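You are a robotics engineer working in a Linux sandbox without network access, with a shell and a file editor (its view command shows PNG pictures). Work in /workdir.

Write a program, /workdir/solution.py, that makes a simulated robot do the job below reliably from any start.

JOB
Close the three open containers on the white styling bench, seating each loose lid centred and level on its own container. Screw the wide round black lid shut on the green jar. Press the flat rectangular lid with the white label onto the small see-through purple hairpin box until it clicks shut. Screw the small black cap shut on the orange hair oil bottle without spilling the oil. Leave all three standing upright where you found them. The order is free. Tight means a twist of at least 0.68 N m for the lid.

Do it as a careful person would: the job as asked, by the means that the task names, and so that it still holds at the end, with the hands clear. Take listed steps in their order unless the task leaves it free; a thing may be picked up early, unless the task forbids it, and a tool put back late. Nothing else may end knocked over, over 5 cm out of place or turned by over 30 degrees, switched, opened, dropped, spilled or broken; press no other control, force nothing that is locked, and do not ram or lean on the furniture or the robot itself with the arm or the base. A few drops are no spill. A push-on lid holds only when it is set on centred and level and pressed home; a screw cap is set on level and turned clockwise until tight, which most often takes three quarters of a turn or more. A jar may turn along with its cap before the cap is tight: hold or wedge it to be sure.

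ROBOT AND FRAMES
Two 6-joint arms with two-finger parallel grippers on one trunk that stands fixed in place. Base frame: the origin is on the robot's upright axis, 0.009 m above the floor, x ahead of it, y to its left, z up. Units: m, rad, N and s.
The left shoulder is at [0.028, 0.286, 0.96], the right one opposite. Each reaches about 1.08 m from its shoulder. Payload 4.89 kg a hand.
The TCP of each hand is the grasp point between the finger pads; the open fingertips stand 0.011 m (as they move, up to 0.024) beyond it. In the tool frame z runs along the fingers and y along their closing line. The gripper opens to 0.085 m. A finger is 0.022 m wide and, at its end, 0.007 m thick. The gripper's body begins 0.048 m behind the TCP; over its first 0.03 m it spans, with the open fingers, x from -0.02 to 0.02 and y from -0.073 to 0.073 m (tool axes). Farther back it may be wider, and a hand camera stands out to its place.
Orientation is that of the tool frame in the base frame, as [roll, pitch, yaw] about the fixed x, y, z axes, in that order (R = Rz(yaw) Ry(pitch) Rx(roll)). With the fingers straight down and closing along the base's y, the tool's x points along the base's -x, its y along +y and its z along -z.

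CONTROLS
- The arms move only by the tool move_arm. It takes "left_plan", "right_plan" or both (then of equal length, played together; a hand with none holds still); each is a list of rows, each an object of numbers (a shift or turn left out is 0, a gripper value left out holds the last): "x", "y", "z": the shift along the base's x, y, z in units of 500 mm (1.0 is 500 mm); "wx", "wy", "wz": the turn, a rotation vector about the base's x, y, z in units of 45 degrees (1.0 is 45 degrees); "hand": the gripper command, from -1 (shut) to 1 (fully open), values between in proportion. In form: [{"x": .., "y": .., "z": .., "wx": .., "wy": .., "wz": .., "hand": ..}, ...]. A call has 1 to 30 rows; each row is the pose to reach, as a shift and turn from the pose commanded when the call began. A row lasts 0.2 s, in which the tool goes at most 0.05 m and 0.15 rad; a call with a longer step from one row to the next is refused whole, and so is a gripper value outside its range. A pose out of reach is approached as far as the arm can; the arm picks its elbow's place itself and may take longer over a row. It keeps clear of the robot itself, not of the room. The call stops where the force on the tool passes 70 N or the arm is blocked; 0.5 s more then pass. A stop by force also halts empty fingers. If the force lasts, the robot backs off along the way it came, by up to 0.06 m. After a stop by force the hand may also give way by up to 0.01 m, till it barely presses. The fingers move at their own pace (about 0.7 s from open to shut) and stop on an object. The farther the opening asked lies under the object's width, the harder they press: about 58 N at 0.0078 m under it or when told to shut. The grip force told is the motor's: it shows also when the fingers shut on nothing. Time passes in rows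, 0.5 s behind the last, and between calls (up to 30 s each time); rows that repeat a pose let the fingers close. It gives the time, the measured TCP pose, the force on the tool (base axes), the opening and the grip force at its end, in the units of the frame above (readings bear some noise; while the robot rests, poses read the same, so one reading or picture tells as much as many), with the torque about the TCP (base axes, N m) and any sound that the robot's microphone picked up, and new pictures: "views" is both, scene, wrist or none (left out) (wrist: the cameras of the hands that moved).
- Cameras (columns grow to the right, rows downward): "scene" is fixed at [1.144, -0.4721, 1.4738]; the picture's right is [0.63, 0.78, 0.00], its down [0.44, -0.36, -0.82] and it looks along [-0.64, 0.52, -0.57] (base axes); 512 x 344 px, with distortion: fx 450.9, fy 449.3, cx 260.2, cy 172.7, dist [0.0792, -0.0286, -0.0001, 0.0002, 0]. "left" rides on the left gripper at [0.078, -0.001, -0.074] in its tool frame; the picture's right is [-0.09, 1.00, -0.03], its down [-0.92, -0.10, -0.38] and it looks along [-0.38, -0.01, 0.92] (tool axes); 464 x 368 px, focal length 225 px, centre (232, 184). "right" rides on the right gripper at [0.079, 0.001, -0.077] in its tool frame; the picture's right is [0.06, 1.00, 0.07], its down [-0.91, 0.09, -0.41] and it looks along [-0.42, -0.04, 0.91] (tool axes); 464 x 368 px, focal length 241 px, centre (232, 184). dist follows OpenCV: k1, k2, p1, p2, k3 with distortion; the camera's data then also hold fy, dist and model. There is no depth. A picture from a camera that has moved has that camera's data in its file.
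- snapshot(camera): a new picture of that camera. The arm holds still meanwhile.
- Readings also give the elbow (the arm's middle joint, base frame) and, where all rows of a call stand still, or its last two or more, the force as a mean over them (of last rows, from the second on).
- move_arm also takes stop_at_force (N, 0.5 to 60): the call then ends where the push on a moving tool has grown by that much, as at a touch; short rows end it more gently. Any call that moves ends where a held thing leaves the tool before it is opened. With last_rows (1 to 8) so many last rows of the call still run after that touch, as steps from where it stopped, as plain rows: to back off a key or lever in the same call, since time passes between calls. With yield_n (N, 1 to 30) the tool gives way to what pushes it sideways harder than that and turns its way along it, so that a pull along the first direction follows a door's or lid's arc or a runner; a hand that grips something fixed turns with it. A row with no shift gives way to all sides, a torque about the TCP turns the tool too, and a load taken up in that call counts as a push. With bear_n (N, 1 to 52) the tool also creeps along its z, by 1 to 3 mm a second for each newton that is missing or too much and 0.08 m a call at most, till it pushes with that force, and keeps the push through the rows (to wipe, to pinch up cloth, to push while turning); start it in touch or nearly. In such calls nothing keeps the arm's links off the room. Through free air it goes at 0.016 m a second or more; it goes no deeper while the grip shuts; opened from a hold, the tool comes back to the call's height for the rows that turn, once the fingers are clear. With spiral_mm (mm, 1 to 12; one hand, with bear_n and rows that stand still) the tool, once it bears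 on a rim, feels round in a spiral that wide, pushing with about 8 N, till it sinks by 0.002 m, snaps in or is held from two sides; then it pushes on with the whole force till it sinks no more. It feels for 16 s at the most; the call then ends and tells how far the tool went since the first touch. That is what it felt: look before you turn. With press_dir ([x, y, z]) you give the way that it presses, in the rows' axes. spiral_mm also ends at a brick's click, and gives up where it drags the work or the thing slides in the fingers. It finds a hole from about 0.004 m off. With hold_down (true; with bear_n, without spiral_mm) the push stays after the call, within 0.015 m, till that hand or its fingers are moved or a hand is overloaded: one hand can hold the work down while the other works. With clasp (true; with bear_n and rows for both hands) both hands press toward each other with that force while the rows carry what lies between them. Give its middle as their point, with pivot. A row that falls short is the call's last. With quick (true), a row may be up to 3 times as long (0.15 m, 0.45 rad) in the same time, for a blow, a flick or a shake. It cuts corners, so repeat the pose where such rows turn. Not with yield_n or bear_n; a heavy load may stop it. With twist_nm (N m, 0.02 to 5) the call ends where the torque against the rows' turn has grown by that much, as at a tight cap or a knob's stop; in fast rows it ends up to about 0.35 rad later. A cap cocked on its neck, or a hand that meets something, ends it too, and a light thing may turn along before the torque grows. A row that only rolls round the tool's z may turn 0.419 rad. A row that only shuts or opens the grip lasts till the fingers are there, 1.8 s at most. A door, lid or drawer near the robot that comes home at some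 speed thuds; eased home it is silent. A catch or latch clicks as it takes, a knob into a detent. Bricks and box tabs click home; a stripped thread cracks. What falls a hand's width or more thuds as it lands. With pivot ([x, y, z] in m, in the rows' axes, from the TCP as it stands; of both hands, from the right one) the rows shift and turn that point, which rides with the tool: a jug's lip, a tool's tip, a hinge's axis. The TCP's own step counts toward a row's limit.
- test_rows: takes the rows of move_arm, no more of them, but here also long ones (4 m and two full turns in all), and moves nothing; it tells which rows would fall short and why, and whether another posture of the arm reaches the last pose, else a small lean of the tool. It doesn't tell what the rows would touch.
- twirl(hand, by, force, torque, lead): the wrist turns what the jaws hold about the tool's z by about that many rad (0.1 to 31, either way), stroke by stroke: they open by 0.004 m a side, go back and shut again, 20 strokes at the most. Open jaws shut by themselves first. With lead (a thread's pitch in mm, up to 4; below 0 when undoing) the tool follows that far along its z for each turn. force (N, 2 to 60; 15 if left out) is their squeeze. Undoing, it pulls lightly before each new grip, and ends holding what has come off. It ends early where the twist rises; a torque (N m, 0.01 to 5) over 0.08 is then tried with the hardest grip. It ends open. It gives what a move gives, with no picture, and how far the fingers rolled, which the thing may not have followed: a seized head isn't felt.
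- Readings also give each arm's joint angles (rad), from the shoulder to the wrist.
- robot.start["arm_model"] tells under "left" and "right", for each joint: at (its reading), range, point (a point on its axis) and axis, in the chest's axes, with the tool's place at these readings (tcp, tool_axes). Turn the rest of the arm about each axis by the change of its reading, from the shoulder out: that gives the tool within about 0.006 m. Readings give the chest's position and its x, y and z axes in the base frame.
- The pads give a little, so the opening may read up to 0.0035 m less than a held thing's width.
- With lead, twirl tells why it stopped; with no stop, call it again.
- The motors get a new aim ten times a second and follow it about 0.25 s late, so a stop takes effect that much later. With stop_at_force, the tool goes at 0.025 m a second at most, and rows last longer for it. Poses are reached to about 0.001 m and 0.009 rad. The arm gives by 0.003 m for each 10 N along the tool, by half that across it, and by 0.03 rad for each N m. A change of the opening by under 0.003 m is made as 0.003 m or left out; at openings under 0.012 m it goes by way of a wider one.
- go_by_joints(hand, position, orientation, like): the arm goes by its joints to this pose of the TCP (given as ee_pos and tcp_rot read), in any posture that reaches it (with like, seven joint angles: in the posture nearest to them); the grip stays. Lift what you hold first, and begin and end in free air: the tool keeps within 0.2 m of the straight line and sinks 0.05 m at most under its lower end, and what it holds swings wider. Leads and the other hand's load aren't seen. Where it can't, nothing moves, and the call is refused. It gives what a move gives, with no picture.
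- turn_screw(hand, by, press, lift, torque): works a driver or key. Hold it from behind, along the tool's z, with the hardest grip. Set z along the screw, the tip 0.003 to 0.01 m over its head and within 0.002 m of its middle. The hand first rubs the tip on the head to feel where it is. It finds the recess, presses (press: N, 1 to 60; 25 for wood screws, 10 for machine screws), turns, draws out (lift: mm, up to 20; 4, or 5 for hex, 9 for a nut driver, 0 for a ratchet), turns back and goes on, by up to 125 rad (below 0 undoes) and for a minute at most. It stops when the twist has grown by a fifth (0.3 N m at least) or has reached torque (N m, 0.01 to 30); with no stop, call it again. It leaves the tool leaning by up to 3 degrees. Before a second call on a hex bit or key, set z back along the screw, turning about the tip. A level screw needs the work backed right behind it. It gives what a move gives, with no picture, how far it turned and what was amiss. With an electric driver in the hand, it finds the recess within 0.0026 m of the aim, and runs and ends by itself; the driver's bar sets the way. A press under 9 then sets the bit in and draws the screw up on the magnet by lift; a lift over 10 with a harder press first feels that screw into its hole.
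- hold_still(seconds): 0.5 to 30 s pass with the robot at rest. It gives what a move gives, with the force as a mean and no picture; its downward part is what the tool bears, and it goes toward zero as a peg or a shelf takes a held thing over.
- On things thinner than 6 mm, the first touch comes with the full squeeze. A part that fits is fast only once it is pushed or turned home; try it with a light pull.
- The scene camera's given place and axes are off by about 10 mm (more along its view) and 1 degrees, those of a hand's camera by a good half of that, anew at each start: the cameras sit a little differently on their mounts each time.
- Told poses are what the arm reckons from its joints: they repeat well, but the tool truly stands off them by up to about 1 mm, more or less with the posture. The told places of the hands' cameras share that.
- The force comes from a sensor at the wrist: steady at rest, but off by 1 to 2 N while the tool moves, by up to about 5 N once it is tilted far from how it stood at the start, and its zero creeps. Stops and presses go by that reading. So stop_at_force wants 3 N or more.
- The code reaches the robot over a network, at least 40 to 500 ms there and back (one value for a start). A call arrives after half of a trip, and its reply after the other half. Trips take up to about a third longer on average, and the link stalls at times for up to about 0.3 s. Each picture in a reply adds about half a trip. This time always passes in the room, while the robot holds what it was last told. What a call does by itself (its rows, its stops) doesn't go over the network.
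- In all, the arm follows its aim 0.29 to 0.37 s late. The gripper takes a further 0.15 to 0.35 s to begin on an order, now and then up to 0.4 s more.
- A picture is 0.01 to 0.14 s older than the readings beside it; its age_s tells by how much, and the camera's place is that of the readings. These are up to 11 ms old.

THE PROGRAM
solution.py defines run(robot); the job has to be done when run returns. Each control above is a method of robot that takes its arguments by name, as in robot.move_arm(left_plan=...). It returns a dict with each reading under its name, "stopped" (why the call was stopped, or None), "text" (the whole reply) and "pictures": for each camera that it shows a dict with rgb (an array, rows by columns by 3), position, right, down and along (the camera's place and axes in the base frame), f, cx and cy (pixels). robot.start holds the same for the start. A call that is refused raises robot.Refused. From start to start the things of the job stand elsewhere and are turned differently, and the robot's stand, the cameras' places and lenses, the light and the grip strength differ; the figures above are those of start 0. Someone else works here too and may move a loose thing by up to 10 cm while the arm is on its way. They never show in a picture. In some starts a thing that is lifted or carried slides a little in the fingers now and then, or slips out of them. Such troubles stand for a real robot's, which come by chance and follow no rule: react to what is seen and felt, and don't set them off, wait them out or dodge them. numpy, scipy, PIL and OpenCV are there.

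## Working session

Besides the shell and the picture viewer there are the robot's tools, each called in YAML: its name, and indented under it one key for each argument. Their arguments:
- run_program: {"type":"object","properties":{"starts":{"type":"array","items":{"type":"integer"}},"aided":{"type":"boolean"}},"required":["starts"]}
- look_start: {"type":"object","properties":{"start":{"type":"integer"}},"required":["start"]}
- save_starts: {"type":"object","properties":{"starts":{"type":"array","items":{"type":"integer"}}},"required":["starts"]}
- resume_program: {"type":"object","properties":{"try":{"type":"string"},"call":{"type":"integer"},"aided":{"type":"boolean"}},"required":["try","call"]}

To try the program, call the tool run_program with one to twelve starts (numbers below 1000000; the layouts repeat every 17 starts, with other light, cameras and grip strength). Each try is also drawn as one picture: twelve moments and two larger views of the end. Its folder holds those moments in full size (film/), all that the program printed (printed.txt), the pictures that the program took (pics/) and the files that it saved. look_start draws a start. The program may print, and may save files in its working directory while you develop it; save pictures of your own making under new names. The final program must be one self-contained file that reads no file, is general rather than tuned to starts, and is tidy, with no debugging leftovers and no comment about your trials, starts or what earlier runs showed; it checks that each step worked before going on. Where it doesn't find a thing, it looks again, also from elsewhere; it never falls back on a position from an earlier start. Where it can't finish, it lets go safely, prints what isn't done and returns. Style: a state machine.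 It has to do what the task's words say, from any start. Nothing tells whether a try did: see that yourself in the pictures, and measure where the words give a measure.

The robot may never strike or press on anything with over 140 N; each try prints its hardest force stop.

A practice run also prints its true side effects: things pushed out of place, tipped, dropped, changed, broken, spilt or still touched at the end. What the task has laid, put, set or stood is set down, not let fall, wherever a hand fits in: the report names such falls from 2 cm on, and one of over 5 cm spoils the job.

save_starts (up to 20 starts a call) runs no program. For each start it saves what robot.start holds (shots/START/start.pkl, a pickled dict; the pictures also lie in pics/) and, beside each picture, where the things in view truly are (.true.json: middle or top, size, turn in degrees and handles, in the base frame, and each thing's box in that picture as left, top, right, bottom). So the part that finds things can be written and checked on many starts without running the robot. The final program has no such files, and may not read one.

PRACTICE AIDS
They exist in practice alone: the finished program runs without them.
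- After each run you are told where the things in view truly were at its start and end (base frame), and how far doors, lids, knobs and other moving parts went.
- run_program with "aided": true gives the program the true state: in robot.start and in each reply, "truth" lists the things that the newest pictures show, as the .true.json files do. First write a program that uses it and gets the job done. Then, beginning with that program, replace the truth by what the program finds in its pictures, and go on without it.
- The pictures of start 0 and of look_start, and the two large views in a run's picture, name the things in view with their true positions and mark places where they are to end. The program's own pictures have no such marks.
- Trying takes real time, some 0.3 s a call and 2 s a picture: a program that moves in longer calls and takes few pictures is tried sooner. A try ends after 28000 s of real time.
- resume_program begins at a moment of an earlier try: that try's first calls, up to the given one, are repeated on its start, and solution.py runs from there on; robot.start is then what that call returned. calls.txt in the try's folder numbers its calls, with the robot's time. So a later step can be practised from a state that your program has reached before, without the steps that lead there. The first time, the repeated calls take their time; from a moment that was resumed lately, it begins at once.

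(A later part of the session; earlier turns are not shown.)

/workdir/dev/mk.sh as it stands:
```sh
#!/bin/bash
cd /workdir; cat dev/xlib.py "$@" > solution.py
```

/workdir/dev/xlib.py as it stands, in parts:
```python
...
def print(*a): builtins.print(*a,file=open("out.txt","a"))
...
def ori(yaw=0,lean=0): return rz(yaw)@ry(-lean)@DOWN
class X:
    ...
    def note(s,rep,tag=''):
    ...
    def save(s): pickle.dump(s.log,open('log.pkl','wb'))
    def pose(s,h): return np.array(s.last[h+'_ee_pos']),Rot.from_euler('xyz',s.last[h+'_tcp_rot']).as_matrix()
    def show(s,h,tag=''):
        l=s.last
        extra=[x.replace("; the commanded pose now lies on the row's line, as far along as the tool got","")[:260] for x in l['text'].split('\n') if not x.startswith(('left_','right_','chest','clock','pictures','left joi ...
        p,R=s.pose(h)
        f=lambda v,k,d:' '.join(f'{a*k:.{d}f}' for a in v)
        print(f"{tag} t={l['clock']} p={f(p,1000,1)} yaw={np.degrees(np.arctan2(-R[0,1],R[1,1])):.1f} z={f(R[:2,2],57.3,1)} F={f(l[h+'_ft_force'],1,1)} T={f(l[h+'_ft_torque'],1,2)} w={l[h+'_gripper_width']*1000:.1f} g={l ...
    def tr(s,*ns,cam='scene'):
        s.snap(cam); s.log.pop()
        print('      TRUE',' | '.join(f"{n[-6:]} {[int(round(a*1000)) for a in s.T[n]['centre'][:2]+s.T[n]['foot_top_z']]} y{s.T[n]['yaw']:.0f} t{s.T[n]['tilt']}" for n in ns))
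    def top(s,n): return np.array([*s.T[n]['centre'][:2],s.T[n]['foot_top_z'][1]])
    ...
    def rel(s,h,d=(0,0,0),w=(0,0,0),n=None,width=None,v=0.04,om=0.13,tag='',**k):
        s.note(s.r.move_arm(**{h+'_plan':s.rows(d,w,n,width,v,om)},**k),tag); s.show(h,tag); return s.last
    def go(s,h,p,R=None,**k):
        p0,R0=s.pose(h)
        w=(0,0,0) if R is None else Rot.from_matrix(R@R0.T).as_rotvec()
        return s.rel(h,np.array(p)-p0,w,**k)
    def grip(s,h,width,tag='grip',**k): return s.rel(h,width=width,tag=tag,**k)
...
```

run_program:
  starts: [2,8,10]
  aided: true

```text
start 2: the program ran to its end; ended at 183 s after 132 calls; force stops 0; side effects: none; picture: runs/009_start2/film.png
truly, at the start (base frame, m): hair clay jar middle [0.886, 0.112, 0.848], turned -63.0 degrees; hairpin box middle [0.857, -0.145, 0.842], turned 94.0 degrees; hair oil bottle middle [0.809, 0.225, 0.887], turned 119.0 degrees; lid middle [0.78, 0.333, 0.831], turned -71.0 degrees; lid middle [0.776, 0.087, 0.829], turned -85.0 degrees; hairpin box lid middle [0.785, -0.026, 0.825], turned -135.0 degrees; hairpin middle [0.846, -0.146, 0.826], turned 97.0 degrees; hairpin middle [0.857, -0.145, 0.826], turned 93.0 degrees
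truly, at the end (base frame, m): hair clay jar middle [0.886, 0.112, 0.848], turned -63.0 degrees; hairpin box middle [0.857, -0.145, 0.842], turned 94.0 degrees; hair oil bottle middle [0.809, 0.225, 0.887], turned 119.0 degrees; brush pot middle [0.824, -0.381, 0.892], turned -49.0 degrees; lid middle [0.787, 0.335, 0.831], turned -66.0 degrees; hairpin middle [0.846, -0.146, 0.826], turned 97.0 degrees
truly, parts that move: purple clip jaw turns from 0 (shut) to 32 (open) degrees: -0 at the start, -0 to -0 on the way, -0 at the end; teal clip jaw turns from 0 (shut) to 32 (open) degrees: -0 at the start, -0 to -0 on the way, -0 at the end; orange clip jaw turns from 0 (shut) to 32 (open) degrees: -0 at the start, -0 to -0 on the way, -0 at the end; roller drawer slides from 0 (shut) to 361 (open) mm: 0 at the start, 0 to 0 on the way, 0 at the end; teal straightener arm turns from -6 (shut) to 0 (open) degrees: -6 at the start, -6 to -6 on the way, -6 at the end

start 8: the program ran to its end; ended at 157 s after 132 calls; force stops 1, the hardest at 85 N; side effects: none; picture: runs/009_start8/film.png
truly, at the start (base frame, m): hair clay jar middle [0.882, -0.021, 0.859], turned 144.0 degrees; hairpin box middle [0.839, -0.193, 0.852], turned -153.0 degrees; hair oil bottle middle [0.822, 0.233, 0.897], turned 145.0 degrees; lid middle [0.777, 0.335, 0.842], turned -28.0 degrees; hairpin box lid middle [0.758, -0.11, 0.835], turned -49.0 degrees; hairpin middle [0.834, -0.183, 0.836], turned -158.0 degrees; hairpin middle [0.84, -0.193, 0.836], turned -154.0 degrees; lid middle [0.816, 0.1, 0.839], turned -75.0 degrees
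truly, at the end (base frame, m): hair clay jar middle [0.889, -0.025, 0.859], turned 143.0 degrees; hairpin box middle [0.839, -0.193, 0.852], turned -153.0 degrees; hair oil bottle middle [0.822, 0.233, 0.897], turned 145.0 degrees; lid middle [0.777, 0.343, 0.842], turned -29.0 degrees; hairpin box lid middle [0.758, -0.11, 0.835], turned -49.0 degrees; hairpin middle [0.834, -0.183, 0.836], turned -158.0 degrees; hairpin middle [0.84, -0.193, 0.836], turned -154.0 degrees; lid middle [0.812, -0.081, 0.843], turned -156.0 degrees
truly, parts that move: purple clip jaw turns from 0 (shut) to 32 (open) degrees: -0 at the start, -0 to -0 on the way, -0 at the end; teal clip jaw turns from 0 (shut) to 32 (open) degrees: -0 at the start, -0 to -0 on the way, -0 at the end; roller drawer slides from 0 (shut) to 405 (open) mm: 0 at the start, 0 to 0 on the way, 0 at the end; orange clip jaw turns from 0 (shut) to 32 (open) degrees: -0 at the start, -0 to -0 on the way, -0 at the end; teal straightener arm turns from -6 (shut) to 0 (open) degrees: -6 at the start, -6 to -6 on the way, -6 at the end; curling tong lever turns from 0 (shut) to 22 (open) degrees: -0 at the start, -0 to -0 on the way, -0 at the end

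start 10: the program ran to its end; ended at 185 s after 132 calls; force stops 1, the hardest at 70 N; side effects: none; picture: runs/009_start10/film.png
truly, at the start (base frame, m): hair clay jar middle [0.835, -0.058, 0.829], turned 149.0 degrees; hairpin box middle [0.782, -0.31, 0.823], turned 62.0 degrees; hair oil bottle middle [0.855, 0.156, 0.866], turned 50.0 degrees; hairpin box lid middle [0.748, -0.177, 0.806], turned -145.0 degrees; hairpin middle [0.772, -0.304, 0.808], turned 65.0 degrees; hairpin middle [0.782, -0.31, 0.808], turned 61.0 degrees; lid middle [0.769, 0.3, 0.813], turned -96.0 degrees; hairpin middle [0.792, -0.315, 0.808], turned 57.0 degrees
truly, at the end (base frame, m): hair clay jar middle [0.835, -0.058, 0.829], turned 149.0 degrees; hairpin box middle [0.782, -0.31, 0.823], turned 62.0 degrees; hair oil bottle middle [0.855, 0.156, 0.866], turned 50.0 degrees; lid middle [0.77, 0.3, 0.813], turned -90.0 degrees; hairpin middle [0.772, -0.304, 0.808], turned 65.0 degrees; hairpin middle [0.782, -0.31, 0.808], turned 61.0 degrees; hairpin box lid middle [0.758, -0.186, 0.806], turned -154.0 degrees; hairpin middle [0.792, -0.315, 0.808], turned 57.0 degrees
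truly, parts that move: purple clip jaw turns from 0 (shut) to 32 (open) degrees: -0 at the start, -0 to -0 on the way, -0 at the end; teal clip jaw turns from 0 (shut) to 32 (open) degrees: -0 at the start, -0 to -0 on the way, -0 at the end; orange clip jaw turns from 0 (shut) to 32 (open) degrees: -0 at the start, -0 to -0 on the way, -0 at the end; roller drawer slides from 0 (shut) to 402 (open) mm: 0 at the start, 0 to 0 on the way, 0 at the end; teal straightener arm turns from -6 (shut) to 0 (open) degrees: -6 at the start, -6 to -6 on the way, -6 at the end; curling tong lever turns from 0 (shut) to 22 (open) degrees: -0 at the start, -0 to -0 on the way, -0 at the end
```

```bash
cd /workdir; for d in $(ls -d runs/* | tail -3); do echo $d; cat $d/out.txt; done
```

```text
runs/009_start10
   !! ['heard: thud', 'stopped in row 1 (right hand): the held thing left the tool; the commanded pose is now the']
hairpin box lid 0.004 (-0,1,20 y180 t0 w50.8 g18) (-0,0,20 y180 t0 w50.8 g18) (0,1,20 y180 t0 w50.8 g18) (1,1,20 y180 t0 w50.8 g18) (6,-23,189 y166 t0 w47.3 g0) (-2,80,190 y-148 t0 w47.3 g0) (-2,80,189 y-148 t0 w47.3 g0) (-2,79,25 y-148 t0 w47.3 g0)
hairpin box lid 0.02 (0,1,19 y-180 t0 w50.8 g66) (-0,1,19 y-180 t0 w50.8 g66) (0,1,19 y-180 t0 w50.8 g32) (-0,1,19 y-180 t0 w50.8 g66) (-0,1,19 y-180 t0 w50.8 g66) (1,1,19 y-180 t0 w50.8 g66) (0,1,19 y-180 t0 w50.8 g66) (-1,1,19 y-180 t0 w50.8 g66)
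cap 0.004 (0,0,17 y-107 t0 w33.2 g25) (0,0,18 y-107 t0 w33.2 g25) (-0,0,18 y-107 t0 w33.2 g25) (0,0,18 y-107 t0 w33.2 g25) (0,-0,17 y-107 t0 w33.2 g25) (0,1,17 y-108 t0 w33.2 g25) (0,1,17 y-108 t0 w33.2 g26) (-0,0,17 y-108 t0 w33.2 g26)
   !! ['stopped in row 5 (left hand): the force on the tool passed its limit at 70 N (the readings']
cap 0.02 (-0,1,16 y-108 t0 w33.2 g66) (1,1,16 y-108 t0 w33.2 g66) (1,1,16 y-108 t0 w33.2 g65) (0,1,17 y-108 t0 w33.2 g66) (1,-0,17 y-108 t0 w33.2 g66) (0,1,27 y-102 t0 w32.8 g0) (0,1,27 y-102 t0 w33.2 g65) (0,0,26 y-102 t0 w33.2 g66)
jarlid 0.004 (-0,0,11 y-140 t0 w77.9 g26) (-0,0,11 y-140 t0 w77.9 g26) (-0,1,11 y-140 t0 w77.9 g26) (-0,1,11 y-140 t0 w77.9 g26) (-1,1,11 y-140 t0 w77.9 g26) (-0,1,11 y-140 t0 w77.9 g25) (-0,1,11 y-140 t0 w77.9 g27) (0,1,11 y-134 t0 w77.7 g23)
jarlid 0.02 (-0,1,11 y-154 t0 w76.4 g66) (-1,1,11 y-154 t0 w76.4 g66) (-0,1,11 y-154 t0 w76.4 g66) (0,1,10 y-154 t0 w76.4 g66) (-1,1,11 y-154 t0 w76.4 g66) (-0,0,12 y-154 t0 w76.4 g66) (-0,1,11 y-154 t0 w76.4 g66) (0,1,11 y-154 t0 w76.4 g66)
runs/009_start2
hairpin box lid 0.004 (-0,-1,20 y180 t0 w45.6 g34) (-0,-1,20 y180 t0 w45.6 g34) (-0,-1,19 y180 t0 w45.6 g34) (0,-1,19 y180 t0 w45.6 g35) (1,-0,20 y180 t0 w45.6 g34) (-0,-1,20 y180 t0 w45.6 g34) (0,-1,20 y180 t0 w45.6 g35) (0,-1,20 y180 t0 w45.6 g34)
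hairpin box lid 0.02 (-0,-1,19 y-180 t0 w45.6 g90) (-0,-1,19 y-180 t0 w45.6 g91) (-1,-1,19 y-180 t0 w45.6 g91) (-0,-1,19 y-180 t0 w45.6 g90) (1,-1,19 y-180 t0 w45.6 g91) (-0,-2,19 y180 t0 w45.6 g91) (-0,-2,19 y180 t0 w45.6 g91) (-0,-1,20 y180 t0 w45.6 g91)
cap 0.004 (0,0,18 y-82 t0 w29.6 g35) (-0,0,18 y-82 t0 w29.6 g35) (0,-0,18 y-82 t0 w29.6 g34) (0,-0,17 y-82 t0 w29.6 g34) (0,0,18 y-82 t0 w29.6 g34) (0,1,17 y-83 t0 w29.6 g34) (0,0,17 y-83 t0 w29.6 g34) (-0,-0,18 y-83 t0 w29.6 g34)
cap 0.02 (-0,-0,17 y-80 t0 w29.6 g90) (-0,-0,16 y-80 t0 w29.6 g91) (-0,-0,16 y-80 t0 w29.6 g91) (0,-0,16 y-80 t0 w29.6 g91) (-1,-0,17 y-80 t1 w29.6 g91) (-1,-0,17 y-81 t0 w29.6 g91) (-1,-0,17 y-81 t0 w29.6 g91) (0,-0,17 y-81 t0 w29.6 g91)
jarlid 0.004 (0,-1,11 y-97 t0 w69.6 g35) (0,-0,11 y-97 t0 w69.6 g35) (0,-1,11 y-97 t0 w69.6 g34) (0,-1,11 y-97 t0 w69.6 g35) (-0,-1,11 y-97 t0 w69.6 g34) (-0,-0,11 y-97 t0 w69.6 g35) (-0,-0,10 y-97 t0 w69.6 g35) (-1,-1,11 y-97 t1 w69.6 g35)
jarlid 0.02 (-1,-1,10 y-143 t10 w71.2 g92) (-1,-2,9 y-143 t10 w71.2 g91) (-1,-2,10 y-143 t10 w71.2 g91) (-1,-0,9 y-143 t10 w71.2 g91) (-0,-1,9 y-142 t10 w71.2 g91) (-1,-2,9 y-142 t10 w71.2 g91) (-1,-2,9 y-143 t10 w71.2 g91) (-1,-1,10 y-143 t10 w71.2 g91)
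runs/009_start8
hairpin box lid 0.004 (-0,-0,19 y0 t0 w51.2 g25) (-0,-0,20 y0 t0 w51.2 g24) (-0,-0,19 y0 t0 w51.2 g24) (-0,-1,18 y0 t0 w51.2 g24) (-0,0,18 y0 t0 w51.2 g24) (-1,-0,19 y0 t0 w51.2 g24) (-1,-0,19 y0 t0 w51.2 g24) (-1,0,19 y0 t0 w51.2 g24)
hairpin box lid 0.02 (-0,-0,18 y-0 t0 w51.2 g62) (-0,-1,19 y-0 t0 w51.2 g62) (-0,-0,18 y-0 t0 w51.2 g63) (-1,0,19 y-0 t0 w51.2 g63) (-1,0,19 y0 t0 w51.2 g63) (-0,-0,19 y-0 t0 w51.2 g63) (-1,-1,19 y-0 t0 w51.2 g63) (-1,-0,19 y-0 t0 w51.2 g63)
cap 0.004 (-0,0,16 y-39 t0 w33.6 g18) (-0,0,16 y-39 t0 w33.6 g18) (-0,0,16 y-39 t0 w33.6 g18) (-0,0,16 y-39 t0 w33.6 g18) (-0,0,16 y-39 t0 w33.6 g18) (-0,-1,15 y-39 t0 w33.6 g18) (-0,0,16 y-39 t0 w33.6 g18) (-0,0,16 y-39 t0 w33.6 g18)
cap 0.02 (0,0,16 y-39 t0 w33.6 g63) (0,0,17 y-39 t0 w33.6 g63) (-0,-0,16 y-39 t0 w33.6 g31) (-0,0,16 y-39 t0 w33.6 g63) (-1,-0,17 y-40 t0 w33.6 g63) (0,-0,16 y-40 t0 w33.6 g63) (0,-0,16 y-40 t0 w33.6 g63) (-0,1,16 y-40 t0 w33.6 g62)
   !! ['stopped in row 4 (right hand): the force on the tool passed its limit at 85 N (the reading']
jarlid 0.004 (-1,0,10 y-87 t0 w78.4 g24) (-0,-0,10 y-87 t0 w78.4 g24) (-1,-0,10 y-87 t0 w78.4 g24) (-0,-0,10 y-87 t1 w78.4 g25) (-0,0,10 y-87 t1 w78.4 g24) (-1,-1,10 y-86 t1 w78.4 g24) (-0,-1,10 y-86 t1 w78.4 g24) (-0,0,6 y-86 t0 w78.4 g24)
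jarlid 0.02 (0,-0,11 y-129 t0 w77.6 g63) (-0,-0,10 y-129 t0 w77.6 g63) (-0,0,10 y-129 t0 w77.6 g63) (1,1,10 y-129 t0 w77.6 g63) (1,-0,11 y-128 t0 w77.6 g62) (-0,-0,10 y-129 t0 w77.6 g62) (0,1,10 y-129 t0 w77.6 g63) (0,0,11 y-129 t0 w77.6 g63)
```

```bash
cd /workdir; cat > dev/e6.py <<'E'
def run(robot):
    x=X(robot); top=x.top; tr=x.tr
    h='left'; g='right'; J='hair oil bottle'
    tz=0.866
    home=top(J); show=x.show; x.show=lambda h,tag='': show(h,tag) if tag or x.last['stopped'] else None
    R=ori(-0.3,0.3)
    x.go(h,home+[0,0,0.08],R,width=0.045)
    x.go(h,home+[0,0,0.04],R)
    x.go(h,home+[0,0,0.007],R)
    x.grip(h,0.0,views='wrist')
    x.rel(h,(0,0,0.004))
    x.go(h,[0.705,0.14,home[2]+0.011],v=0.015); tr(J)
    x.rel(h,(0,0,-0.02),n=10,stop_at_force=4,tag='touch')
    x.grip(h,0.05)
    x.rel(h,(0,0,0.06),views='wrist'); tr(J)
    st=top(J)
    x.go(g,[0.52,0.0,1.05],ori(0.2,1.0))
    Rg=ori(0.0,np.pi/2)
    x.go(g,[0.58,st[1],tz+0.045],Rg,views='both')
    print(x.last['right_joint angles'])
    x.go(g,[st[0]-0.05,st[1],tz+0.045],Rg)
    x.go(g,[st[0]-0.006,st[1],tz+0.045],Rg,n=12,stop_at_force=4)
    x.grip(g,0.05)
    x.grip(g,0,views='both'); tr(J)
    x.go(h,top(J)+[0,0,0.05],ori(0),views='wrist')
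    x.go(h,top('cap')+[0,0,0.17],ori(0.0))
    x.go(h,top('cap')+[0,0,0.03],ori(0.0))
    x.go(h,top('cap')+[0,0,0.005],ori(0.0))
    x.grip(h,0.0,views='both')
    x.rel(h,(0,0,0.165),views='wrist')
    x.go(h,top(J)+[0.003,0,0.05],ori(0))
    x.go(h,top(J)+[0.003,0,0.04],ori(0),views='wrist')
    tr('cap',J)
    x.rel(h,(0,0,-0.035),n=10,stop_at_force=4,tag='touch',views='both')
    tr('cap',J)
    x.rel(h,n=5,bear_n=10,spiral_mm=5,tag='spiral',views='both')
    tr('cap',J)
    x.rel(h,n=2,tag='still')
    for i in range(14):
        x.rel(h,w=(0,0,-0.2),n=2,twist_nm=0.3,tag='turn' if i%4==3 else '')
    tr('cap',J)
    x.note(robot.twirl(hand=h,by=9,force=30,torque=0.4,lead=3)); x.show(h,'twirl'); x.show(g,'holder')
    tr('cap',J)
    x.grip(h,0)
    for i in range(8):
        x.rel(h,w=(0,0,-0.025),n=1,tag='turn')
        if i%2: tr('cap',J)
    x.grip(h,0.05)
    x.rel(h,(0,0,0.06),views='wrist')
    x.grip(g,0.085)
    x.rel(g,(-0.1,0,0),v=0.01); tr('cap',J)
    x.save()
E
dev/mk.sh dev/e6.py
```

```text
(no output)
```

run_program:
  starts: [17]
  aided: true

```text
start 17: the program ran to its end; ended at 121 s after 67 calls; force stops 0; side effects: none; picture: runs/010_start17/film.png
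truly, at the start (base frame, m): hair clay jar middle [0.84, -0.009, 0.895], turned 30.0 degrees; hairpin box middle [0.685, -0.252, 0.888], turned -82.0 degrees; hair oil bottle middle [0.768, 0.126, 0.936], turned -57.0 degrees; hairpin middle [0.674, -0.253, 0.871], turned -87.0 degrees; hairpin middle [0.685, -0.252, 0.871], turned -83.0 degrees; lid middle [0.702, 0.268, 0.877], turned -88.0 degrees; hairpin middle [0.697, -0.25, 0.871], turned -79.0 degrees
truly, at the end (base frame, m): hair clay jar middle [0.84, -0.009, 0.895], turned 30.0 degrees; hairpin box middle [0.685, -0.252, 0.888], turned -82.0 degrees; hair oil bottle middle [0.705, 0.139, 0.936], turned -57.0 degrees; lid middle [0.705, 0.139, 0.999], turned 1.0 degrees; lid middle [0.736, 0.022, 0.874], turned -65.0 degrees; brush pot middle [0.812, 0.334, 0.937], turned -43.0 degrees; hairpin box lid middle [0.747, -0.125, 0.87], turned -40.0 degrees; hairpin middle [0.674, -0.253, 0.871], turned -87.0 degrees; hairpin middle [0.685, -0.252, 0.871], turned -83.0 degrees; hairpin middle [0.697, -0.25, 0.871], turned -79.0 degrees; paddle brush middle [1.036, 0.306, 0.883], turned -78.0 degrees; teal clip jaw middle [0.938, -0.14, 0.881], turned to -0.0 degrees (shut 0.0, open 32.0); sectioning clip middle [0.938, -0.14, 0.868], turned 6.0 degrees; wide tooth comb middle [1.044, -0.02, 0.869], turned 2.0 degrees; round brush middle [1.041, 0.119, 0.898], turned -6.0 degrees
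truly, parts that move: teal clip jaw turns from 0 (shut) to 32 (open) degrees: -0 at the start, -0 to -0 on the way, -0 at the end; orange clip jaw turns from 0 (shut) to 32 (open) degrees: -0 at the start, -0 to -0 on the way, -0 at the end; roller drawer slides from 0 (shut) to 403 (open) mm: 0 at the start, 0 to 0 on the way, 0 at the end
```

```bash
cd /workdir; cat $(ls -d runs/* | tail -1)/out.txt
```

```text
grip t=7.0 p=768.4 125.9 1012.8 yaw=-17.4 z=16.5 -5.2 F=0.0 0.0 -0.3 T=0.01 -0.02 0.04 w=27.2 g=64
      TRUE bottle [705, 139, 871, 1011] y-57 t0
touch t=12.3 p=704.9 139.8 1013.0 yaw=-17.4 z=16.6 -5.2 F=0.2 -0.1 0.1 T=0.02 -0.06 0.05 w=27.2 g=64 stopped in row 5 (left hand): the force on the tool changed by as much as was asked
grip t=13.9 p=704.9 139.8 1013.0 yaw=-17.4 z=16.6 -5.2 F=0.1 -0.2 -0.1 T=0.08 -0.01 0.06 w=50.0 g=0
      TRUE bottle [705, 140, 866, 1006] y-57 t0
[0.892, 1.148, 0.0, 1.393, 4.105, 2.459, 0.0]
grip t=26.9 p=699.1 139.9 911.6 yaw=0.3 z=57.3 0.3 F=-0.3 -0.6 -0.5 T=0.01 -0.09 0.08 w=50.4 g=0
grip t=29.1 p=699.0 139.9 911.6 yaw=0.2 z=57.3 0.2 F=-0.4 -0.8 -0.4 T=-0.01 -0.09 0.09 w=44.0 g=63
      TRUE bottle [705, 140, 866, 1006] y-57 t0
grip t=38.5 p=702.2 268.0 893.4 yaw=-0.0 z=0.0 0.1 F=0.0 -0.4 -0.4 T=0.06 -0.01 -0.01 w=33.2 g=62
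      TRUE cap [708, 140, 1018, 1041] y-88 t0 | bottle [706, 140, 866, 1006] y-57 t0
touch t=46.1 p=709.1 140.2 1033.2 yaw=0.0 z=0.2 -0.1 F=0.4 -0.2 1.1 T=0.06 0.04 0.00 w=33.2 g=62 stopped in row 6 (left hand): the force on the tool changed by as much as was asked
      TRUE cap [708, 140, 1006, 1028] y-88 t0 | bottle [706, 140, 866, 1006] y-57 t0
spiral t=53.0 p=705.7 139.6 1018.6 yaw=0.1 z=0.2 0.4 F=0.3 0.0 1.2 T=0.02 0.06 0.00 w=33.2 g=62 the left tool went since the first touch: [-0.0033, -0.0007, -0.0148] stopped in row 5 (left hand): it sank and bears again, or is held from two sides; the commanded pose is now the measured one
      TRUE cap [705, 139, 991, 1013] y-88 t0 | bottle [705, 139, 866, 1006] y-57 t0
still t=55.0 p=705.8 139.6 1018.6 yaw=0.1 z=0.2 0.3 F=0.4 -0.2 -0.4 T=0.03 0.08 0.00 w=33.2 g=62
turn t=60.2 p=705.7 139.3 1018.1 yaw=-45.5 z=0.1 -0.0 F=-0.1 -0.5 -0.2 T=0.03 0.02 0.00 w=33.2 g=62
turn t=65.8 p=705.7 139.4 1018.0 yaw=-91.8 z=0.1 -0.0 F=-2.8 -1.7 -3.0 T=0.00 0.06 0.02 w=33.2 g=62
turn t=71.1 p=705.5 140.0 1017.2 yaw=-137.6 z=-0.2 -0.4 F=-2.6 -1.1 -3.6 T=0.15 0.16 0.01 w=33.2 g=62
      TRUE cap [706, 139, 990, 1012] y111 t0 | bottle [706, 139, 867, 1007] y-57 t0
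twirl t=100.8 p=705.1 139.3 1016.1 yaw=-37.7 z=-0.5 -0.8 F=-0.1 -0.5 -0.1 T=0.09 -0.01 0.02 w=49.2 g=0 fingers rolled: 1.902 strokes: 3 stopped: the twist at the wrist rose to the torque asked for
holder t=100.8 p=698.5 139.3 911.6 yaw=0.2 z=57.3 0.2 F=-0.1 -0.8 -0.1 T=0.03 -0.01 0.12 w=44.0 g=62 fingers rolled: 1.902 strokes: 3 stopped: the twist at the wrist rose to the torque asked for
      TRUE cap [704, 139, 988, 1010] y1 t0 | bottle [705, 139, 866, 1006] y-57 t0
grip t=102.8 p=705.1 139.3 1016.3 yaw=-37.7 z=-0.5 -0.8 F=0.2 -0.4 0.2 T=0.12 0.01 0.02 w=33.5 g=64
turn t=103.9 p=705.2 139.2 1016.3 yaw=-38.5 z=-0.4 -0.8 F=-0.1 -0.7 -0.2 T=0.06 -0.02 0.32 w=33.5 g=64
turn t=105.0 p=705.2 139.2 1016.3 yaw=-39.4 z=-0.4 -0.8 F=-0.3 -1.0 0.3 T=0.02 0.01 0.67 w=33.5 g=63
      TRUE cap [704, 139, 988, 1010] y0 t0 | bottle [705, 139, 866, 1006] y-58 t0
turn t=106.6 p=705.2 139.1 1016.3 yaw=-40.2 z=-0.5 -0.9 F=-0.2 -1.3 0.0 T=0.00 0.07 1.00 w=33.5 g=64
turn t=107.7 p=705.1 139.1 1016.3 yaw=-41.0 z=-0.6 -1.0 F=-0.8 -1.3 0.1 T=-0.01 0.01 1.31 w=33.5 g=64
      TRUE cap [704, 139, 988, 1010] y-2 t0 | bottle [705, 139, 866, 1006] y-59 t0
turn t=109.1 p=705.1 138.9 1016.3 yaw=-41.9 z=-0.6 -0.9 F=-0.6 -1.6 0.0 T=0.04 0.08 1.70 w=33.5 g=63
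turn t=110.2 p=704.9 138.8 1016.3 yaw=-42.6 z=-0.8 -0.9 F=-1.1 -2.0 0.3 T=0.07 0.08 1.95 w=33.5 g=64
      TRUE cap [704, 139, 988, 1010] y-3 t0 | bottle [704, 138, 866, 1006] y-60 t0
turn t=111.7 p=704.6 139.2 1016.3 yaw=-43.9 z=-1.1 -0.6 F=-2.2 -2.0 0.6 T=0.24 0.25 2.13 w=33.5 g=64
turn t=112.8 p=704.6 139.3 1016.2 yaw=-45.2 z=-0.9 -0.5 F=-1.7 -2.1 0.7 T=0.24 0.25 2.16 w=33.2 g=64
      TRUE cap [704, 139, 988, 1010] y-4 t1 | bottle [704, 138, 866, 1007] y-61 t1
grip t=114.7 p=705.7 139.5 1016.5 yaw=-49.2 z=-0.7 -0.8 F=-0.1 0.1 0.1 T=0.00 -0.01 0.02 w=50.0 g=0
grip t=117.9 p=698.6 139.4 911.8 yaw=0.3 z=57.3 0.3 F=-0.3 -1.2 -0.1 T=0.02 -0.01 0.17 w=85.3 g=0
      TRUE cap [705, 139, 988, 1010] y1 t0 | bottle [705, 139, 866, 1006] y-57 t0
```

```bash
cd /workdir; mkdir -p src; cat > src/a_geometry.py <<'E'
import heapq
from dataclasses import dataclass, field, replace
from functools import cached_property

import cv2
import numpy as np
from scipy import ndimage
from scipy.spatial.transform import Rotation

# --------------------------------------------------------------------------
# Geometry of the arms and hands
# --------------------------------------------------------------------------

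SIDE = {"left": 1.0, "right": -1.0}
UP = np.array([0.0, 0.0, 1.0])
FULL_OPENING = 0.085
ARM_BASE = np.array([0.06, -0.42, 0.96])  # the left arm is the mirror image
UPPER_ARM, FOREARM, WRIST_OFFSET, WRIST_LINK, TOOL_LENGTH = 0.425, 0.392, 0.134, 0.1, 0.242


def turn(vector):
    return Rotation.from_rotvec(vector).as_matrix()


def turn_between(first, second):
    return Rotation.from_matrix(second @ first.T).as_rotvec()


def wrap(angle, period=2 * np.pi):
    return (angle + period / 2) % period - period / 2


def heading(angle):
    return np.array([np.cos(angle), np.sin(angle), 0.0])


def length(vector):
    return float(np.linalg.norm(vector))


def attitude(yaw, lean=0.0):
    """Tool axes with a level closing line and the fingers leaning toward `yaw`."""
    ahead, across = heading(yaw), heading(yaw + np.pi / 2)
    along = np.sin(lean) * ahead - np.cos(lean) * UP
    return np.column_stack([-np.cos(lean) * ahead - np.sin(lean) * UP, across, along])


@dataclass(frozen=True)
class Pose:
    at: np.ndarray
    axes: np.ndarray

    @property
    def yaw(self):
        return float(np.arctan2(-self.axes[0, 1], self.axes[1, 1]))

    def shifted(self, shift):
        return Pose(self.at + shift, self.axes)

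    def raised(self, rise):
        return self.shifted(rise * UP)

    def at_height(self, z):
        return self.raised(z - self.at[2])

    def to_base(self, points):
        return self.at + points @ self.axes.T

    def to_local(self, points):
        return (points - self.at) @ self.axes

    def toward(self, other, step, step_angle):
        """Evenly spaced poses up to and including `other`."""
        shift, twist = other.at - self.at, turn_between(self.axes, other.axes)
        count = int(max(1, np.ceil(length(shift) / step), np.ceil(length(twist) / step_angle)))
        shares = np.arange(1, count + 1)[:, None] / count
        return [Pose(at, axes) for at, axes in zip(self.at + shares * shift, turn(shares * twist) @ self.axes)]


def arm_base(side):
    return ARM_BASE * [1, -SIDE[side], 1]


def bearing(side, point):
    """The direction in which an arm reaches for a point."""
    way = point - arm_base(side)
    return float(np.arctan2(way[1], way[0]))


def arm_joints(side, pose, spare=0.008):
    """Places of the elbow and the three wrist joints, or None if the pose is out of reach."""
    mirror = np.array([1.0, -SIDE[side], 1.0])
    tool_x, tool_z = pose.axes[:, 0] * mirror, pose.axes[:, 2] * mirror
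    third = pose.at * mirror - TOOL_LENGTH * tool_z - ARM_BASE
    radius = np.hypot(third[0], third[1])
    if radius < 0.25:
        return None
    pan = np.arctan2(third[1], third[0]) - np.arcsin(WRIST_OFFSET / radius)
    ahead, inward = heading(pan), heading(pan + np.pi / 2)
    pitch = np.arctan2(tool_z @ ahead, -tool_z[2])
    link = np.cos(pitch) * ahead + np.sin(pitch) * UP
    second = third - WRIST_LINK * link
    first = second - WRIST_OFFSET * inward
    span = length(first)
    if not 0.3 < span < UPPER_ARM + FOREARM - spare or abs(tool_z @ inward) > 0.9:
        return None
    bend = np.arccos((span ** 2 - UPPER_ARM ** 2 - FOREARM ** 2) / (2 * UPPER_ARM * FOREARM))
    lift = np.arctan2(first @ ahead, first[2]) - np.arctan2(FOREARM * np.sin(bend), UPPER_ARM + FOREARM * np.cos(bend))
    if lift + bend + pitch > 4.68 or tool_x @ link > 0.96:
        return None
    elbow = UPPER_ARM * (np.sin(lift) * ahead + np.cos(lift) * UP)
    return (np.array([elbow, first, second, third]) + ARM_BASE) * mirror


def fingertip(opening):
    """How far the fingertips stand beyond the TCP at an opening."""
    return float(np.sqrt(0.0571 ** 2 - (opening / 2 - 0.0051) ** 2)) - 0.0325


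E
python3 - <<'E'
import pickle,sys
exec(open('/workdir/src/a_geometry.py').read())
for run in ('008_start0','010_start17'):
  for tag,r in pickle.load(open(f'/workdir/runs/{run}/log.pkl','rb'))[::4]:
    for h in SIDE:
        P=Pose(np.array(r[h+'_ee_pos']),Rotation.from_euler('xyz',r[h+'_tcp_rot']).as_matrix())
        J=arm_joints(h,P,0); print(h,None if J is None else (J[0]-r[h+'_elbow']).round(3),end='; ')
print([round(fingertip(w),4) for w in (0.085,0.0704,0.05,0.033,0)])
E
cat > dev/e7.py <<'E'
def run(robot):
    x=X(robot); top=x.top; show=x.show; x.show=lambda h,tag='': show(h,tag) if x.last['stopped'] else None
    tz=x.T['hair clay jar']['foot_top_z'][0]
    def view(h,p,yaw,lean,tag):
        P=Pose(np.array(p,float),attitude(yaw,lean))
        while arm_joints(h,P,0.015) is None: P=P.shifted(-0.01*heading(bearing(h,P.at)))
        x.go(h,P.at,P.axes,tag=tag,views='wrist' if tag else 'none')
    for h,s in SIDE.items(): view(h,(0.6,0.25*s,1.22),0,0.15,'high')
    for h,s in SIDE.items():
        z=tz+0.25
        view(h,(0.72,0.52*s,z),0,0,'survey')
        view(h,(0.80,0.34*s,z),-1.4*s,0,'survey')
        view(h,(0.72,0.27*s,z),0,0,'survey')
        view(h,(0.78,0.08*s,z),-1.3*s,0.1,'survey')
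        view(h,(0.66,0.0*s,z-0.03),0,0.45,'survey')
        view(h,(0.70,-0.05*s,z),1.0*s,0,'survey')
        for n in (['cap','jarlid'] if h=='left' else ['hairpin box','hairpin box lid','jarlid']):
            if n not in x.T: continue
            t=top(n)
            tall=[(top(m),x.T[m]['size'][0]/2) for m in ('brush pot','hair oil bottle') if m in x.T]
            near=min(np.hypot(*(q-t)[:2])-r for q,r in tall)
            if arm_joints(h,Pose(t+[0,0,0.07],attitude(0)),0.015) is None: continue
            zz=tz+0.19 if near<0.115 else max(t[2]+0.05,tz+0.085)
            view(h,(t[0],t[1],tz+0.2),-1.3,0,'')
            view(h,(t[0],t[1],zz),-1.3,0,n)
            view(h,(t[0],t[1],zz),1.3,0,n)
            view(h,(t[0],t[1],tz+0.2),1.3,0,'')
        view(h,(0.55,0.35*s,tz+0.28),0,0,'')
    x.save(); pickle.dump(x.T,open('truth.pkl','wb'))
E
dev/mk.sh src/a_geometry.py dev/e7.py
```

```text
left [0.002 0.007 0.   ]; right [ 0.001 -0.007 -0.   ]; left [0.002 0.007 0.   ]; right [ 0.001 -0.007 -0.   ]; left [ 0.005  0.004 -0.   ]; right [ 0.001 -0.007  0.   ]; left [0.005 0.006 0.   ]; right [ 0.003 -0.006  0.   ]; left [0.002 0.007 0.   ]; right [ 0.002 -0.006 -0.   ]; left [ 0.001  0.006 -0.   ]; right [ 0.005 -0.005 -0.   ]; left [0.002 0.006 0.   ]; right [ 0.005 -0.005  0.   ]; [0.0106, 0.016, 0.021, 0.0235, 0.0244]
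```

run_program:
  starts: [0,1,3,5,7,9,11,14]
  aided: true

```text
start 0: the program ran to its end; ended at 103 s after 36 calls; force stops 0; side effects: none; picture: runs/011_start0/film.png
truly, at the start (base frame, m): hair clay jar middle [0.84, -0.009, 0.895], turned 30.0 degrees; hairpin box middle [0.685, -0.252, 0.888], turned -82.0 degrees; hair oil bottle middle [0.768, 0.126, 0.936], turned -57.0 degrees; lid middle [0.702, 0.268, 0.877], turned -88.0 degrees; hairpin middle [0.674, -0.253, 0.871], turned -87.0 degrees; hairpin middle [0.685, -0.252, 0.871], turned -83.0 degrees; hairpin middle [0.697, -0.25, 0.871], turned -79.0 degrees; lid middle [0.736, 0.022, 0.874], turned -65.0 degrees; brush pot middle [0.812, 0.334, 0.937], turned -43.0 degrees; hairpin box lid middle [0.747, -0.125, 0.87], turned -40.0 degrees
truly, at the end (base frame, m): hair clay jar middle [0.84, -0.009, 0.895], turned 30.0 degrees; hairpin box middle [0.685, -0.252, 0.888], turned -82.0 degrees; hair oil bottle middle [0.768, 0.126, 0.936], turned -57.0 degrees; hairpin middle [0.674, -0.253, 0.871], turned -87.0 degrees; lid middle [0.702, 0.268, 0.877], turned -88.0 degrees; hairpin middle [0.685, -0.252, 0.871], turned -83.0 degrees; hairpin middle [0.697, -0.25, 0.871], turned -79.0 degrees; brush pot middle [0.812, 0.334, 0.937], turned -43.0 degrees; hairpin box lid middle [0.747, -0.125, 0.87], turned -40.0 degrees
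truly, parts that move: teal straightener arm turns from -6 (shut) to 0 (open) degrees: -6 at the start, -6 to -6 on the way, -6 at the end; curling tong lever turns from 0 (shut) to 22 (open) degrees: -0 at the start, -0 to -0 on the way, -0 at the end; teal straightener switch turns from -10 (shut) to 10 (open) degrees: -10 at the start, -10 to -10 on the way, -10 at the end; brush drawer slides from 0 (shut) to 403 (open) mm: 0 at the start, 0 to 0 on the way, 0 at the end; teal clip jaw turns from 0 (shut) to 32 (open) degrees: -0 at the start, -0 to -0 on the way, -0 at the end; orange clip jaw turns from 0 (shut) to 32 (open) degrees: -0 at the start, -0 to -0 on the way, -0 at the end; purple clip jaw turns from 0 (shut) to 32 (open) degrees: -0 at the start, -0 to -0 on the way, -0 at the end; roller drawer slides from 0 (shut) to 403 (open) mm: 0 at the start, 0 to 0 on the way, 0 at the end

start 1: the program ran to its end; ended at 105 s after 36 calls; force stops 0; side effects: none; picture: runs/011_start1/film.png
truly, at the start (base frame, m): hair clay jar middle [0.87, -0.141, 0.824], turned 46.0 degrees; hairpin box middle [0.889, -0.484, 0.818], turned -84.0 degrees; hair oil bottle middle [0.757, 0.154, 0.861], turned -103.0 degrees; lid middle [0.733, 0.244, 0.808], turned -104.0 degrees; lid middle [0.721, -0.017, 0.805], turned -90.0 degrees; brush pot middle [0.718, -0.517, 0.871], turned 78.0 degrees; hairpin box lid middle [0.733, -0.129, 0.801], turned -135.0 degrees
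truly, at the end (base frame, m): hair clay jar middle [0.87, -0.141, 0.824], turned 46.0 degrees; hairpin box middle [0.889, -0.484, 0.818], turned -84.0 degrees; hair oil bottle middle [0.757, 0.154, 0.861], turned -103.0 degrees; brush pot middle [0.718, -0.517, 0.871], turned 78.0 degrees; lid middle [0.733, 0.244, 0.808], turned -104.0 degrees; hairpin box lid middle [0.733, -0.129, 0.801], turned -135.0 degrees; hairpin middle [0.878, -0.485, 0.803], turned -89.0 degrees
truly, parts that move: teal straightener arm turns from -6 (shut) to 0 (open) degrees: -6 at the start, -6 to -6 on the way, -6 at the end; curling tong lever turns from 0 (shut) to 22 (open) degrees: -0 at the start, -0 to -0 on the way, -0 at the end; teal clip jaw turns from 0 (shut) to 32 (open) degrees: -0 at the start, -0 to -0 on the way, -0 at the end; roller drawer slides from 0 (shut) to 407 (open) mm: 0 at the start, 0 to 0 on the way, 0 at the end; purple clip jaw turns from 0 (shut) to 32 (open) degrees: -0 at the start, -0 to -0 on the way, -0 at the end; orange clip jaw turns from 0 (shut) to 32 (open) degrees: -0 at the start, -0 to -0 on the way, -0 at the end

start 3: the program ran to its end; ended at 92 s after 32 calls; force stops 0; side effects: none; picture: runs/011_start3/film.png
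truly, at the start (base frame, m): hair clay jar middle [0.872, -0.263, 0.816], turned -86.0 degrees; hairpin box middle [0.892, -0.437, 0.81], turned 106.0 degrees; hair oil bottle middle [0.907, -0.093, 0.853], turned 2.0 degrees; lid middle [0.774, 0.037, 0.8], turned -128.0 degrees; hairpin box lid middle [0.753, -0.299, 0.793], turned -125.0 degrees; brush pot middle [0.875, 0.085, 0.861], turned -167.0 degrees
truly, at the end (base frame, m): hair clay jar middle [0.872, -0.263, 0.816], turned -86.0 degrees; hairpin box middle [0.892, -0.437, 0.81], turned 106.0 degrees; hair oil bottle middle [0.907, -0.093, 0.853], turned 2.0 degrees; hairpin box lid middle [0.753, -0.299, 0.793], turned -125.0 degrees; lid middle [0.804, -0.166, 0.797], turned -38.0 degrees
truly, parts that move: teal straightener switch turns from -10 (shut) to 10 (open) degrees: -10 at the start, -10 to -10 on the way, -10 at the end; teal straightener arm turns from -6 (shut) to 0 (open) degrees: -6 at the start, -6 to -6 on the way, -6 at the end; curling tong lever turns from 0 (shut) to 22 (open) degrees: -0 at the start, -0 to -0 on the way, -0 at the end; brush drawer slides from 0 (shut) to 365 (open) mm: 0 at the start, 0 to 0 on the way, 0 at the end; purple clip jaw turns from 0 (shut) to 32 (open) degrees: -0 at the start, -0 to -0 on the way, -0 at the end; teal clip jaw turns from 0 (shut) to 32 (open) degrees: -0 at the start, -0 to -0 on the way, -0 at the end; orange clip jaw turns from 0 (shut) to 32 (open) degrees: -0 at the start, -0 to -0 on the way, -0 at the end; roller drawer slides from 0 (shut) to 365 (open) mm: 0 at the start, 0 to 0 on the way, 0 at the end

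start 5: the program ran to its end; ended at 109 s after 36 calls; force stops 0; side effects: none; picture: runs/011_start5/film.png
truly, at the start (base frame, m): hair clay jar middle [0.863, -0.138, 0.716], turned 94.0 degrees; hairpin box middle [0.846, -0.332, 0.71], turned 139.0 degrees; hair oil bottle middle [0.833, 0.007, 0.748], turned 1.0 degrees; lid middle [0.75, 0.124, 0.702], turned -69.0 degrees; hairpin box lid middle [0.751, -0.21, 0.696], turned -58.0 degrees; brush pot middle [0.856, 0.16, 0.751], turned 112.0 degrees
truly, at the end (base frame, m): hair clay jar middle [0.863, -0.138, 0.716], turned 94.0 degrees; hairpin box middle [0.846, -0.332, 0.71], turned 139.0 degrees; hair oil bottle middle [0.833, 0.007, 0.748], turned 1.0 degrees; hairpin box lid middle [0.751, -0.21, 0.696], turned -58.0 degrees; hairpin middle [0.84, -0.34, 0.697], turned 142.0 degrees; lid middle [0.75, 0.124, 0.702], turned -69.0 degrees; hairpin middle [0.846, -0.332, 0.697], turned 138.0 degrees; brush pot middle [0.856, 0.16, 0.751], turned 112.0 degrees; lid middle [0.77, -0.08, 0.699], turned -57.0 degrees
truly, parts that move: teal straightener arm turns from -6 (shut) to 0 (open) degrees: -6 at the start, -6 to -6 on the way, -6 at the end; teal straightener switch turns from -10 (shut) to 10 (open) degrees: -10 at the start, -10 to -10 on the way, -10 at the end; curling tong lever turns from 0 (shut) to 22 (open) degrees: -0 at the start, -0 to -0 on the way, -0 at the end; curling tong switch turns from -10 (shut) to 10 (open) degrees: -10 at the start, -10 to -10 on the way, -10 at the end; brush drawer slides from 0 (shut) to 354 (open) mm: 0 at the start, 0 to 0 on the way, 0 at the end; teal clip jaw turns from 0 (shut) to 32 (open) degrees: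 -0 at the start, -0 to -0 on the way, -0 at the end; orange clip jaw turns from 0 (shut) to 32 (open) degrees: -0 at the start, -0 to -0 on the way, -0 at the end; roller drawer slides from 0 (shut) to 354 (open) mm: 0 at the start, 0 to 0 on the way, 0 at the end

start 7: the program ran to its end; ended at 115 s after 36 calls; force stops 0; side effects: none; picture: runs/011_start7/film.png
truly, at the start (base frame, m): hair clay jar middle [0.861, -0.101, 0.767], turned -72.0 degrees; hairpin box middle [0.721, -0.388, 0.761], turned -50.0 degrees; hair oil bottle middle [0.72, 0.077, 0.801], turned 80.0 degrees; hairpin middle [0.721, -0.388, 0.747], turned -51.0 degrees; hairpin middle [0.729, -0.381, 0.747], turned -47.0 degrees; brush pot middle [0.75, -0.627, 0.809], turned 116.0 degrees; hairpin box lid middle [0.784, -0.262, 0.745], turned -74.0 degrees; hair roller middle [0.911, -0.533, 0.761], turned 123.0 degrees; lid middle [0.833, 0.051, 0.751], turned -83.0 degrees; hair roller middle [0.946, -0.493, 0.761], turned -133.0 degrees; lid middle [0.766, -0.033, 0.749], turned -107.0 degrees
truly, at the end (base frame, m): hair clay jar middle [0.861, -0.101, 0.767], turned -72.0 degrees; hairpin box middle [0.721, -0.388, 0.761], turned -50.0 degrees; hair oil bottle middle [0.72, 0.077, 0.801], turned 80.0 degrees; hairpin middle [0.721, -0.388, 0.747], turned -51.0 degrees; hairpin box lid middle [0.784, -0.262, 0.745], turned -74.0 degrees; brush pot middle [0.75, -0.627, 0.809], turned 116.0 degrees
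truly, parts that move: teal straightener arm turns from -6 (shut) to 0 (open) degrees: -6 at the start, -6 to -6 on the way, -6 at the end; teal straightener switch turns from -10 (shut) to 10 (open) degrees: -10 at the start, -10 to -10 on the way, -10 at the end; curling tong lever turns from 0 (shut) to 22 (open) degrees: -0 at the start, -0 to -0 on the way, -0 at the end; brush drawer slides from 0 (shut) to 368 (open) mm: 0 at the start, 0 to 0 on the way, 0 at the end; teal clip jaw turns from 0 (shut) to 32 (open) degrees: -0 at the start, -0 to -0 on the way, -0 at the end; roller drawer slides from 0 (shut) to 368 (open) mm: 0 at the start, 0 to 0 on the way, 0 at the end; purple clip jaw turns from 0 (shut) to 32 (open) degrees: -0 at the start, -0 to -0 on the way, -0 at the end; orange clip jaw turns from 0 (shut) to 32 (open) degrees: -0 at the start, -0 to -0 on the way, -0 at the end

start 9: the program ran to its end; ended at 102 s after 36 calls; force stops 0; side effects: none; picture: runs/011_start9/film.png
truly, at the start (base frame, m): hair clay jar middle [0.861, -0.145, 0.921], turned 162.0 degrees; hairpin box middle [0.667, -0.325, 0.914], turned -43.0 degrees; hair oil bottle middle [0.878, 0.306, 0.963], turned -19.0 degrees; hairpin middle [0.66, -0.333, 0.898], turned -48.0 degrees; hairpin middle [0.668, -0.325, 0.898], turned -44.0 degrees; hairpin box lid middle [0.699, -0.222, 0.896], turned -109.0 degrees
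truly, at the end (base frame, m): hair clay jar middle [0.861, -0.145, 0.921], turned 162.0 degrees; hairpin box middle [0.667, -0.325, 0.914], turned -43.0 degrees; hair oil bottle middle [0.878, 0.306, 0.963], turned -19.0 degrees; hairpin middle [0.66, -0.333, 0.898], turned -48.0 degrees; hairpin middle [0.668, -0.325, 0.898], turned -44.0 degrees; lid middle [0.688, 0.194, 0.903], turned -96.0 degrees; hairpin box lid middle [0.699, -0.222, 0.896], turned -109.0 degrees; purple clip jaw middle [0.901, -0.33, 0.908], turned to -0.0 degrees (shut 0.0, open 32.0); sectioning clip middle [0.901, -0.33, 0.894], turned 156.0 degrees
truly, parts that move: purple clip jaw turns from 0 (shut) to 32 (open) degrees: -0 at the start, -0 to -0 on the way, -0 at the end; teal straightener arm turns from -6 (shut) to 0 (open) degrees: -6 at the start, -6 to -6 on the way, -6 at the end; curling tong lever turns from 0 (shut) to 22 (open) degrees: -0 at the start, -0 to -0 on the way, -0 at the end; brush drawer slides from 0 (shut) to 405 (open) mm: 0 at the start, 0 to 0 on the way, 0 at the end; teal clip jaw turns from 0 (shut) to 32 (open) degrees: -0 at the start, -0 to -0 on the way, -0 at the end; roller drawer slides from 0 (shut) to 405 (open) mm: 0 at the start, 0 to 0 on the way, 0 at the end; orange clip jaw turns from 0 (shut) to 32 (open) degrees: -0 at the start, -0 to -0 on the way, -0 at the end

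start 11: the program ran to its end; ended at 117 s after 36 calls; force stops 0; side effects: none; picture: runs/011_start11/film.png
truly, at the start (base frame, m): hair clay jar middle [0.891, -0.061, 0.813], turned -149.0 degrees; hairpin box middle [0.859, -0.252, 0.807], turned 79.0 degrees; hair oil bottle middle [0.904, 0.05, 0.85], turned -96.0 degrees; hairpin box lid middle [0.749, -0.243, 0.791], turned -124.0 degrees; brush pot middle [0.758, 0.041, 0.859], turned 63.0 degrees; lid middle [0.762, 0.164, 0.797], turned -78.0 degrees; hairpin middle [0.847, -0.25, 0.792], turned 82.0 degrees; hairpin middle [0.858, -0.252, 0.792], turned 78.0 degrees; hairpin middle [0.87, -0.254, 0.792], turned 74.0 degrees; lid middle [0.761, -0.095, 0.795], turned -87.0 degrees
truly, at the end (base frame, m): hair clay jar middle [0.891, -0.061, 0.813], turned -149.0 degrees; hairpin box middle [0.859, -0.252, 0.807], turned 79.0 degrees; hair oil bottle middle [0.904, 0.05, 0.85], turned -96.0 degrees; hairpin box lid middle [0.749, -0.243, 0.791], turned -124.0 degrees; hairpin middle [0.847, -0.25, 0.792], turned 82.0 degrees; hairpin middle [0.858, -0.252, 0.792], turned 78.0 degrees; lid middle [0.761, -0.095, 0.795], turned -87.0 degrees; brush pot middle [0.758, 0.041, 0.859], turned 63.0 degrees; hairpin middle [0.87, -0.254, 0.792], turned 74.0 degrees
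truly, parts that move: teal straightener arm turns from -6 (shut) to 0 (open) degrees: -6 at the start, -6 to -6 on the way, -6 at the end; teal straightener switch turns from -10 (shut) to 10 (open) degrees: -10 at the start, -10 to -10 on the way, -10 at the end; curling tong lever turns from 0 (shut) to 22 (open) degrees: -0 at the start, -0 to -0 on the way, -0 at the end; brush drawer slides from 0 (shut) to 394 (open) mm: 0 at the start, 0 to 0 on the way, 0 at the end; teal clip jaw turns from 0 (shut) to 32 (open) degrees: -0 at the start, -0 to -0 on the way, -0 at the end; purple clip jaw turns from 0 (shut) to 32 (open) degrees: -0 at the start, -0 to -0 on the way, -0 at the end; roller drawer slides from 0 (shut) to 394 (open) mm: 0 at the start, 0 to 0 on the way, 0 at the end; orange clip jaw turns from 0 (shut) to 32 (open) degrees: -0 at the start, -0 to -0 on the way, -0 at the end

start 14: the program ran to its end; ended at 106 s after 36 calls; force stops 0; side effects: none; picture: runs/011_start14/film.png
truly, at the start (base frame, m): hair clay jar middle [0.887, -0.016, 0.937], turned -8.0 degrees; hairpin box middle [0.746, -0.384, 0.93], turned -41.0 degrees; hair oil bottle middle [0.856, 0.082, 0.98], turned 79.0 degrees; hairpin middle [0.739, -0.393, 0.913], turned -46.0 degrees; hairpin middle [0.746, -0.384, 0.913], turned -42.0 degrees; hairpin middle [0.754, -0.375, 0.913], turned -38.0 degrees; hairpin box lid middle [0.778, -0.286, 0.911], turned -74.0 degrees
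truly, at the end (base frame, m): hair clay jar middle [0.887, -0.016, 0.937], turned -8.0 degrees; hairpin box middle [0.746, -0.384, 0.93], turned -41.0 degrees; hair oil bottle middle [0.856, 0.082, 0.98], turned 79.0 degrees; hairpin middle [0.739, -0.393, 0.913], turned -46.0 degrees; hairpin middle [0.746, -0.384, 0.913], turned -42.0 degrees; hairpin middle [0.754, -0.375, 0.913], turned -38.0 degrees; hairpin box lid middle [0.778, -0.286, 0.911], turned -74.0 degrees; brush pot middle [0.889, 0.266, 0.986], turned 169.0 degrees
truly, parts that move: teal straightener arm turns from -6 (shut) to 0 (open) degrees: -6 at the start, -6 to -6 on the way, -6 at the end; teal clip jaw turns from 0 (shut) to 32 (open) degrees: -0 at the start, -0 to -0 on the way, -0 at the end; roller drawer slides from 0 (shut) to 409 (open) mm: 0 at the start, 0 to 0 on the way, 0 at the end; purple clip jaw turns from 0 (shut) to 32 (open) degrees: -0 at the start, -0 to -0 on the way, -0 at the end
```

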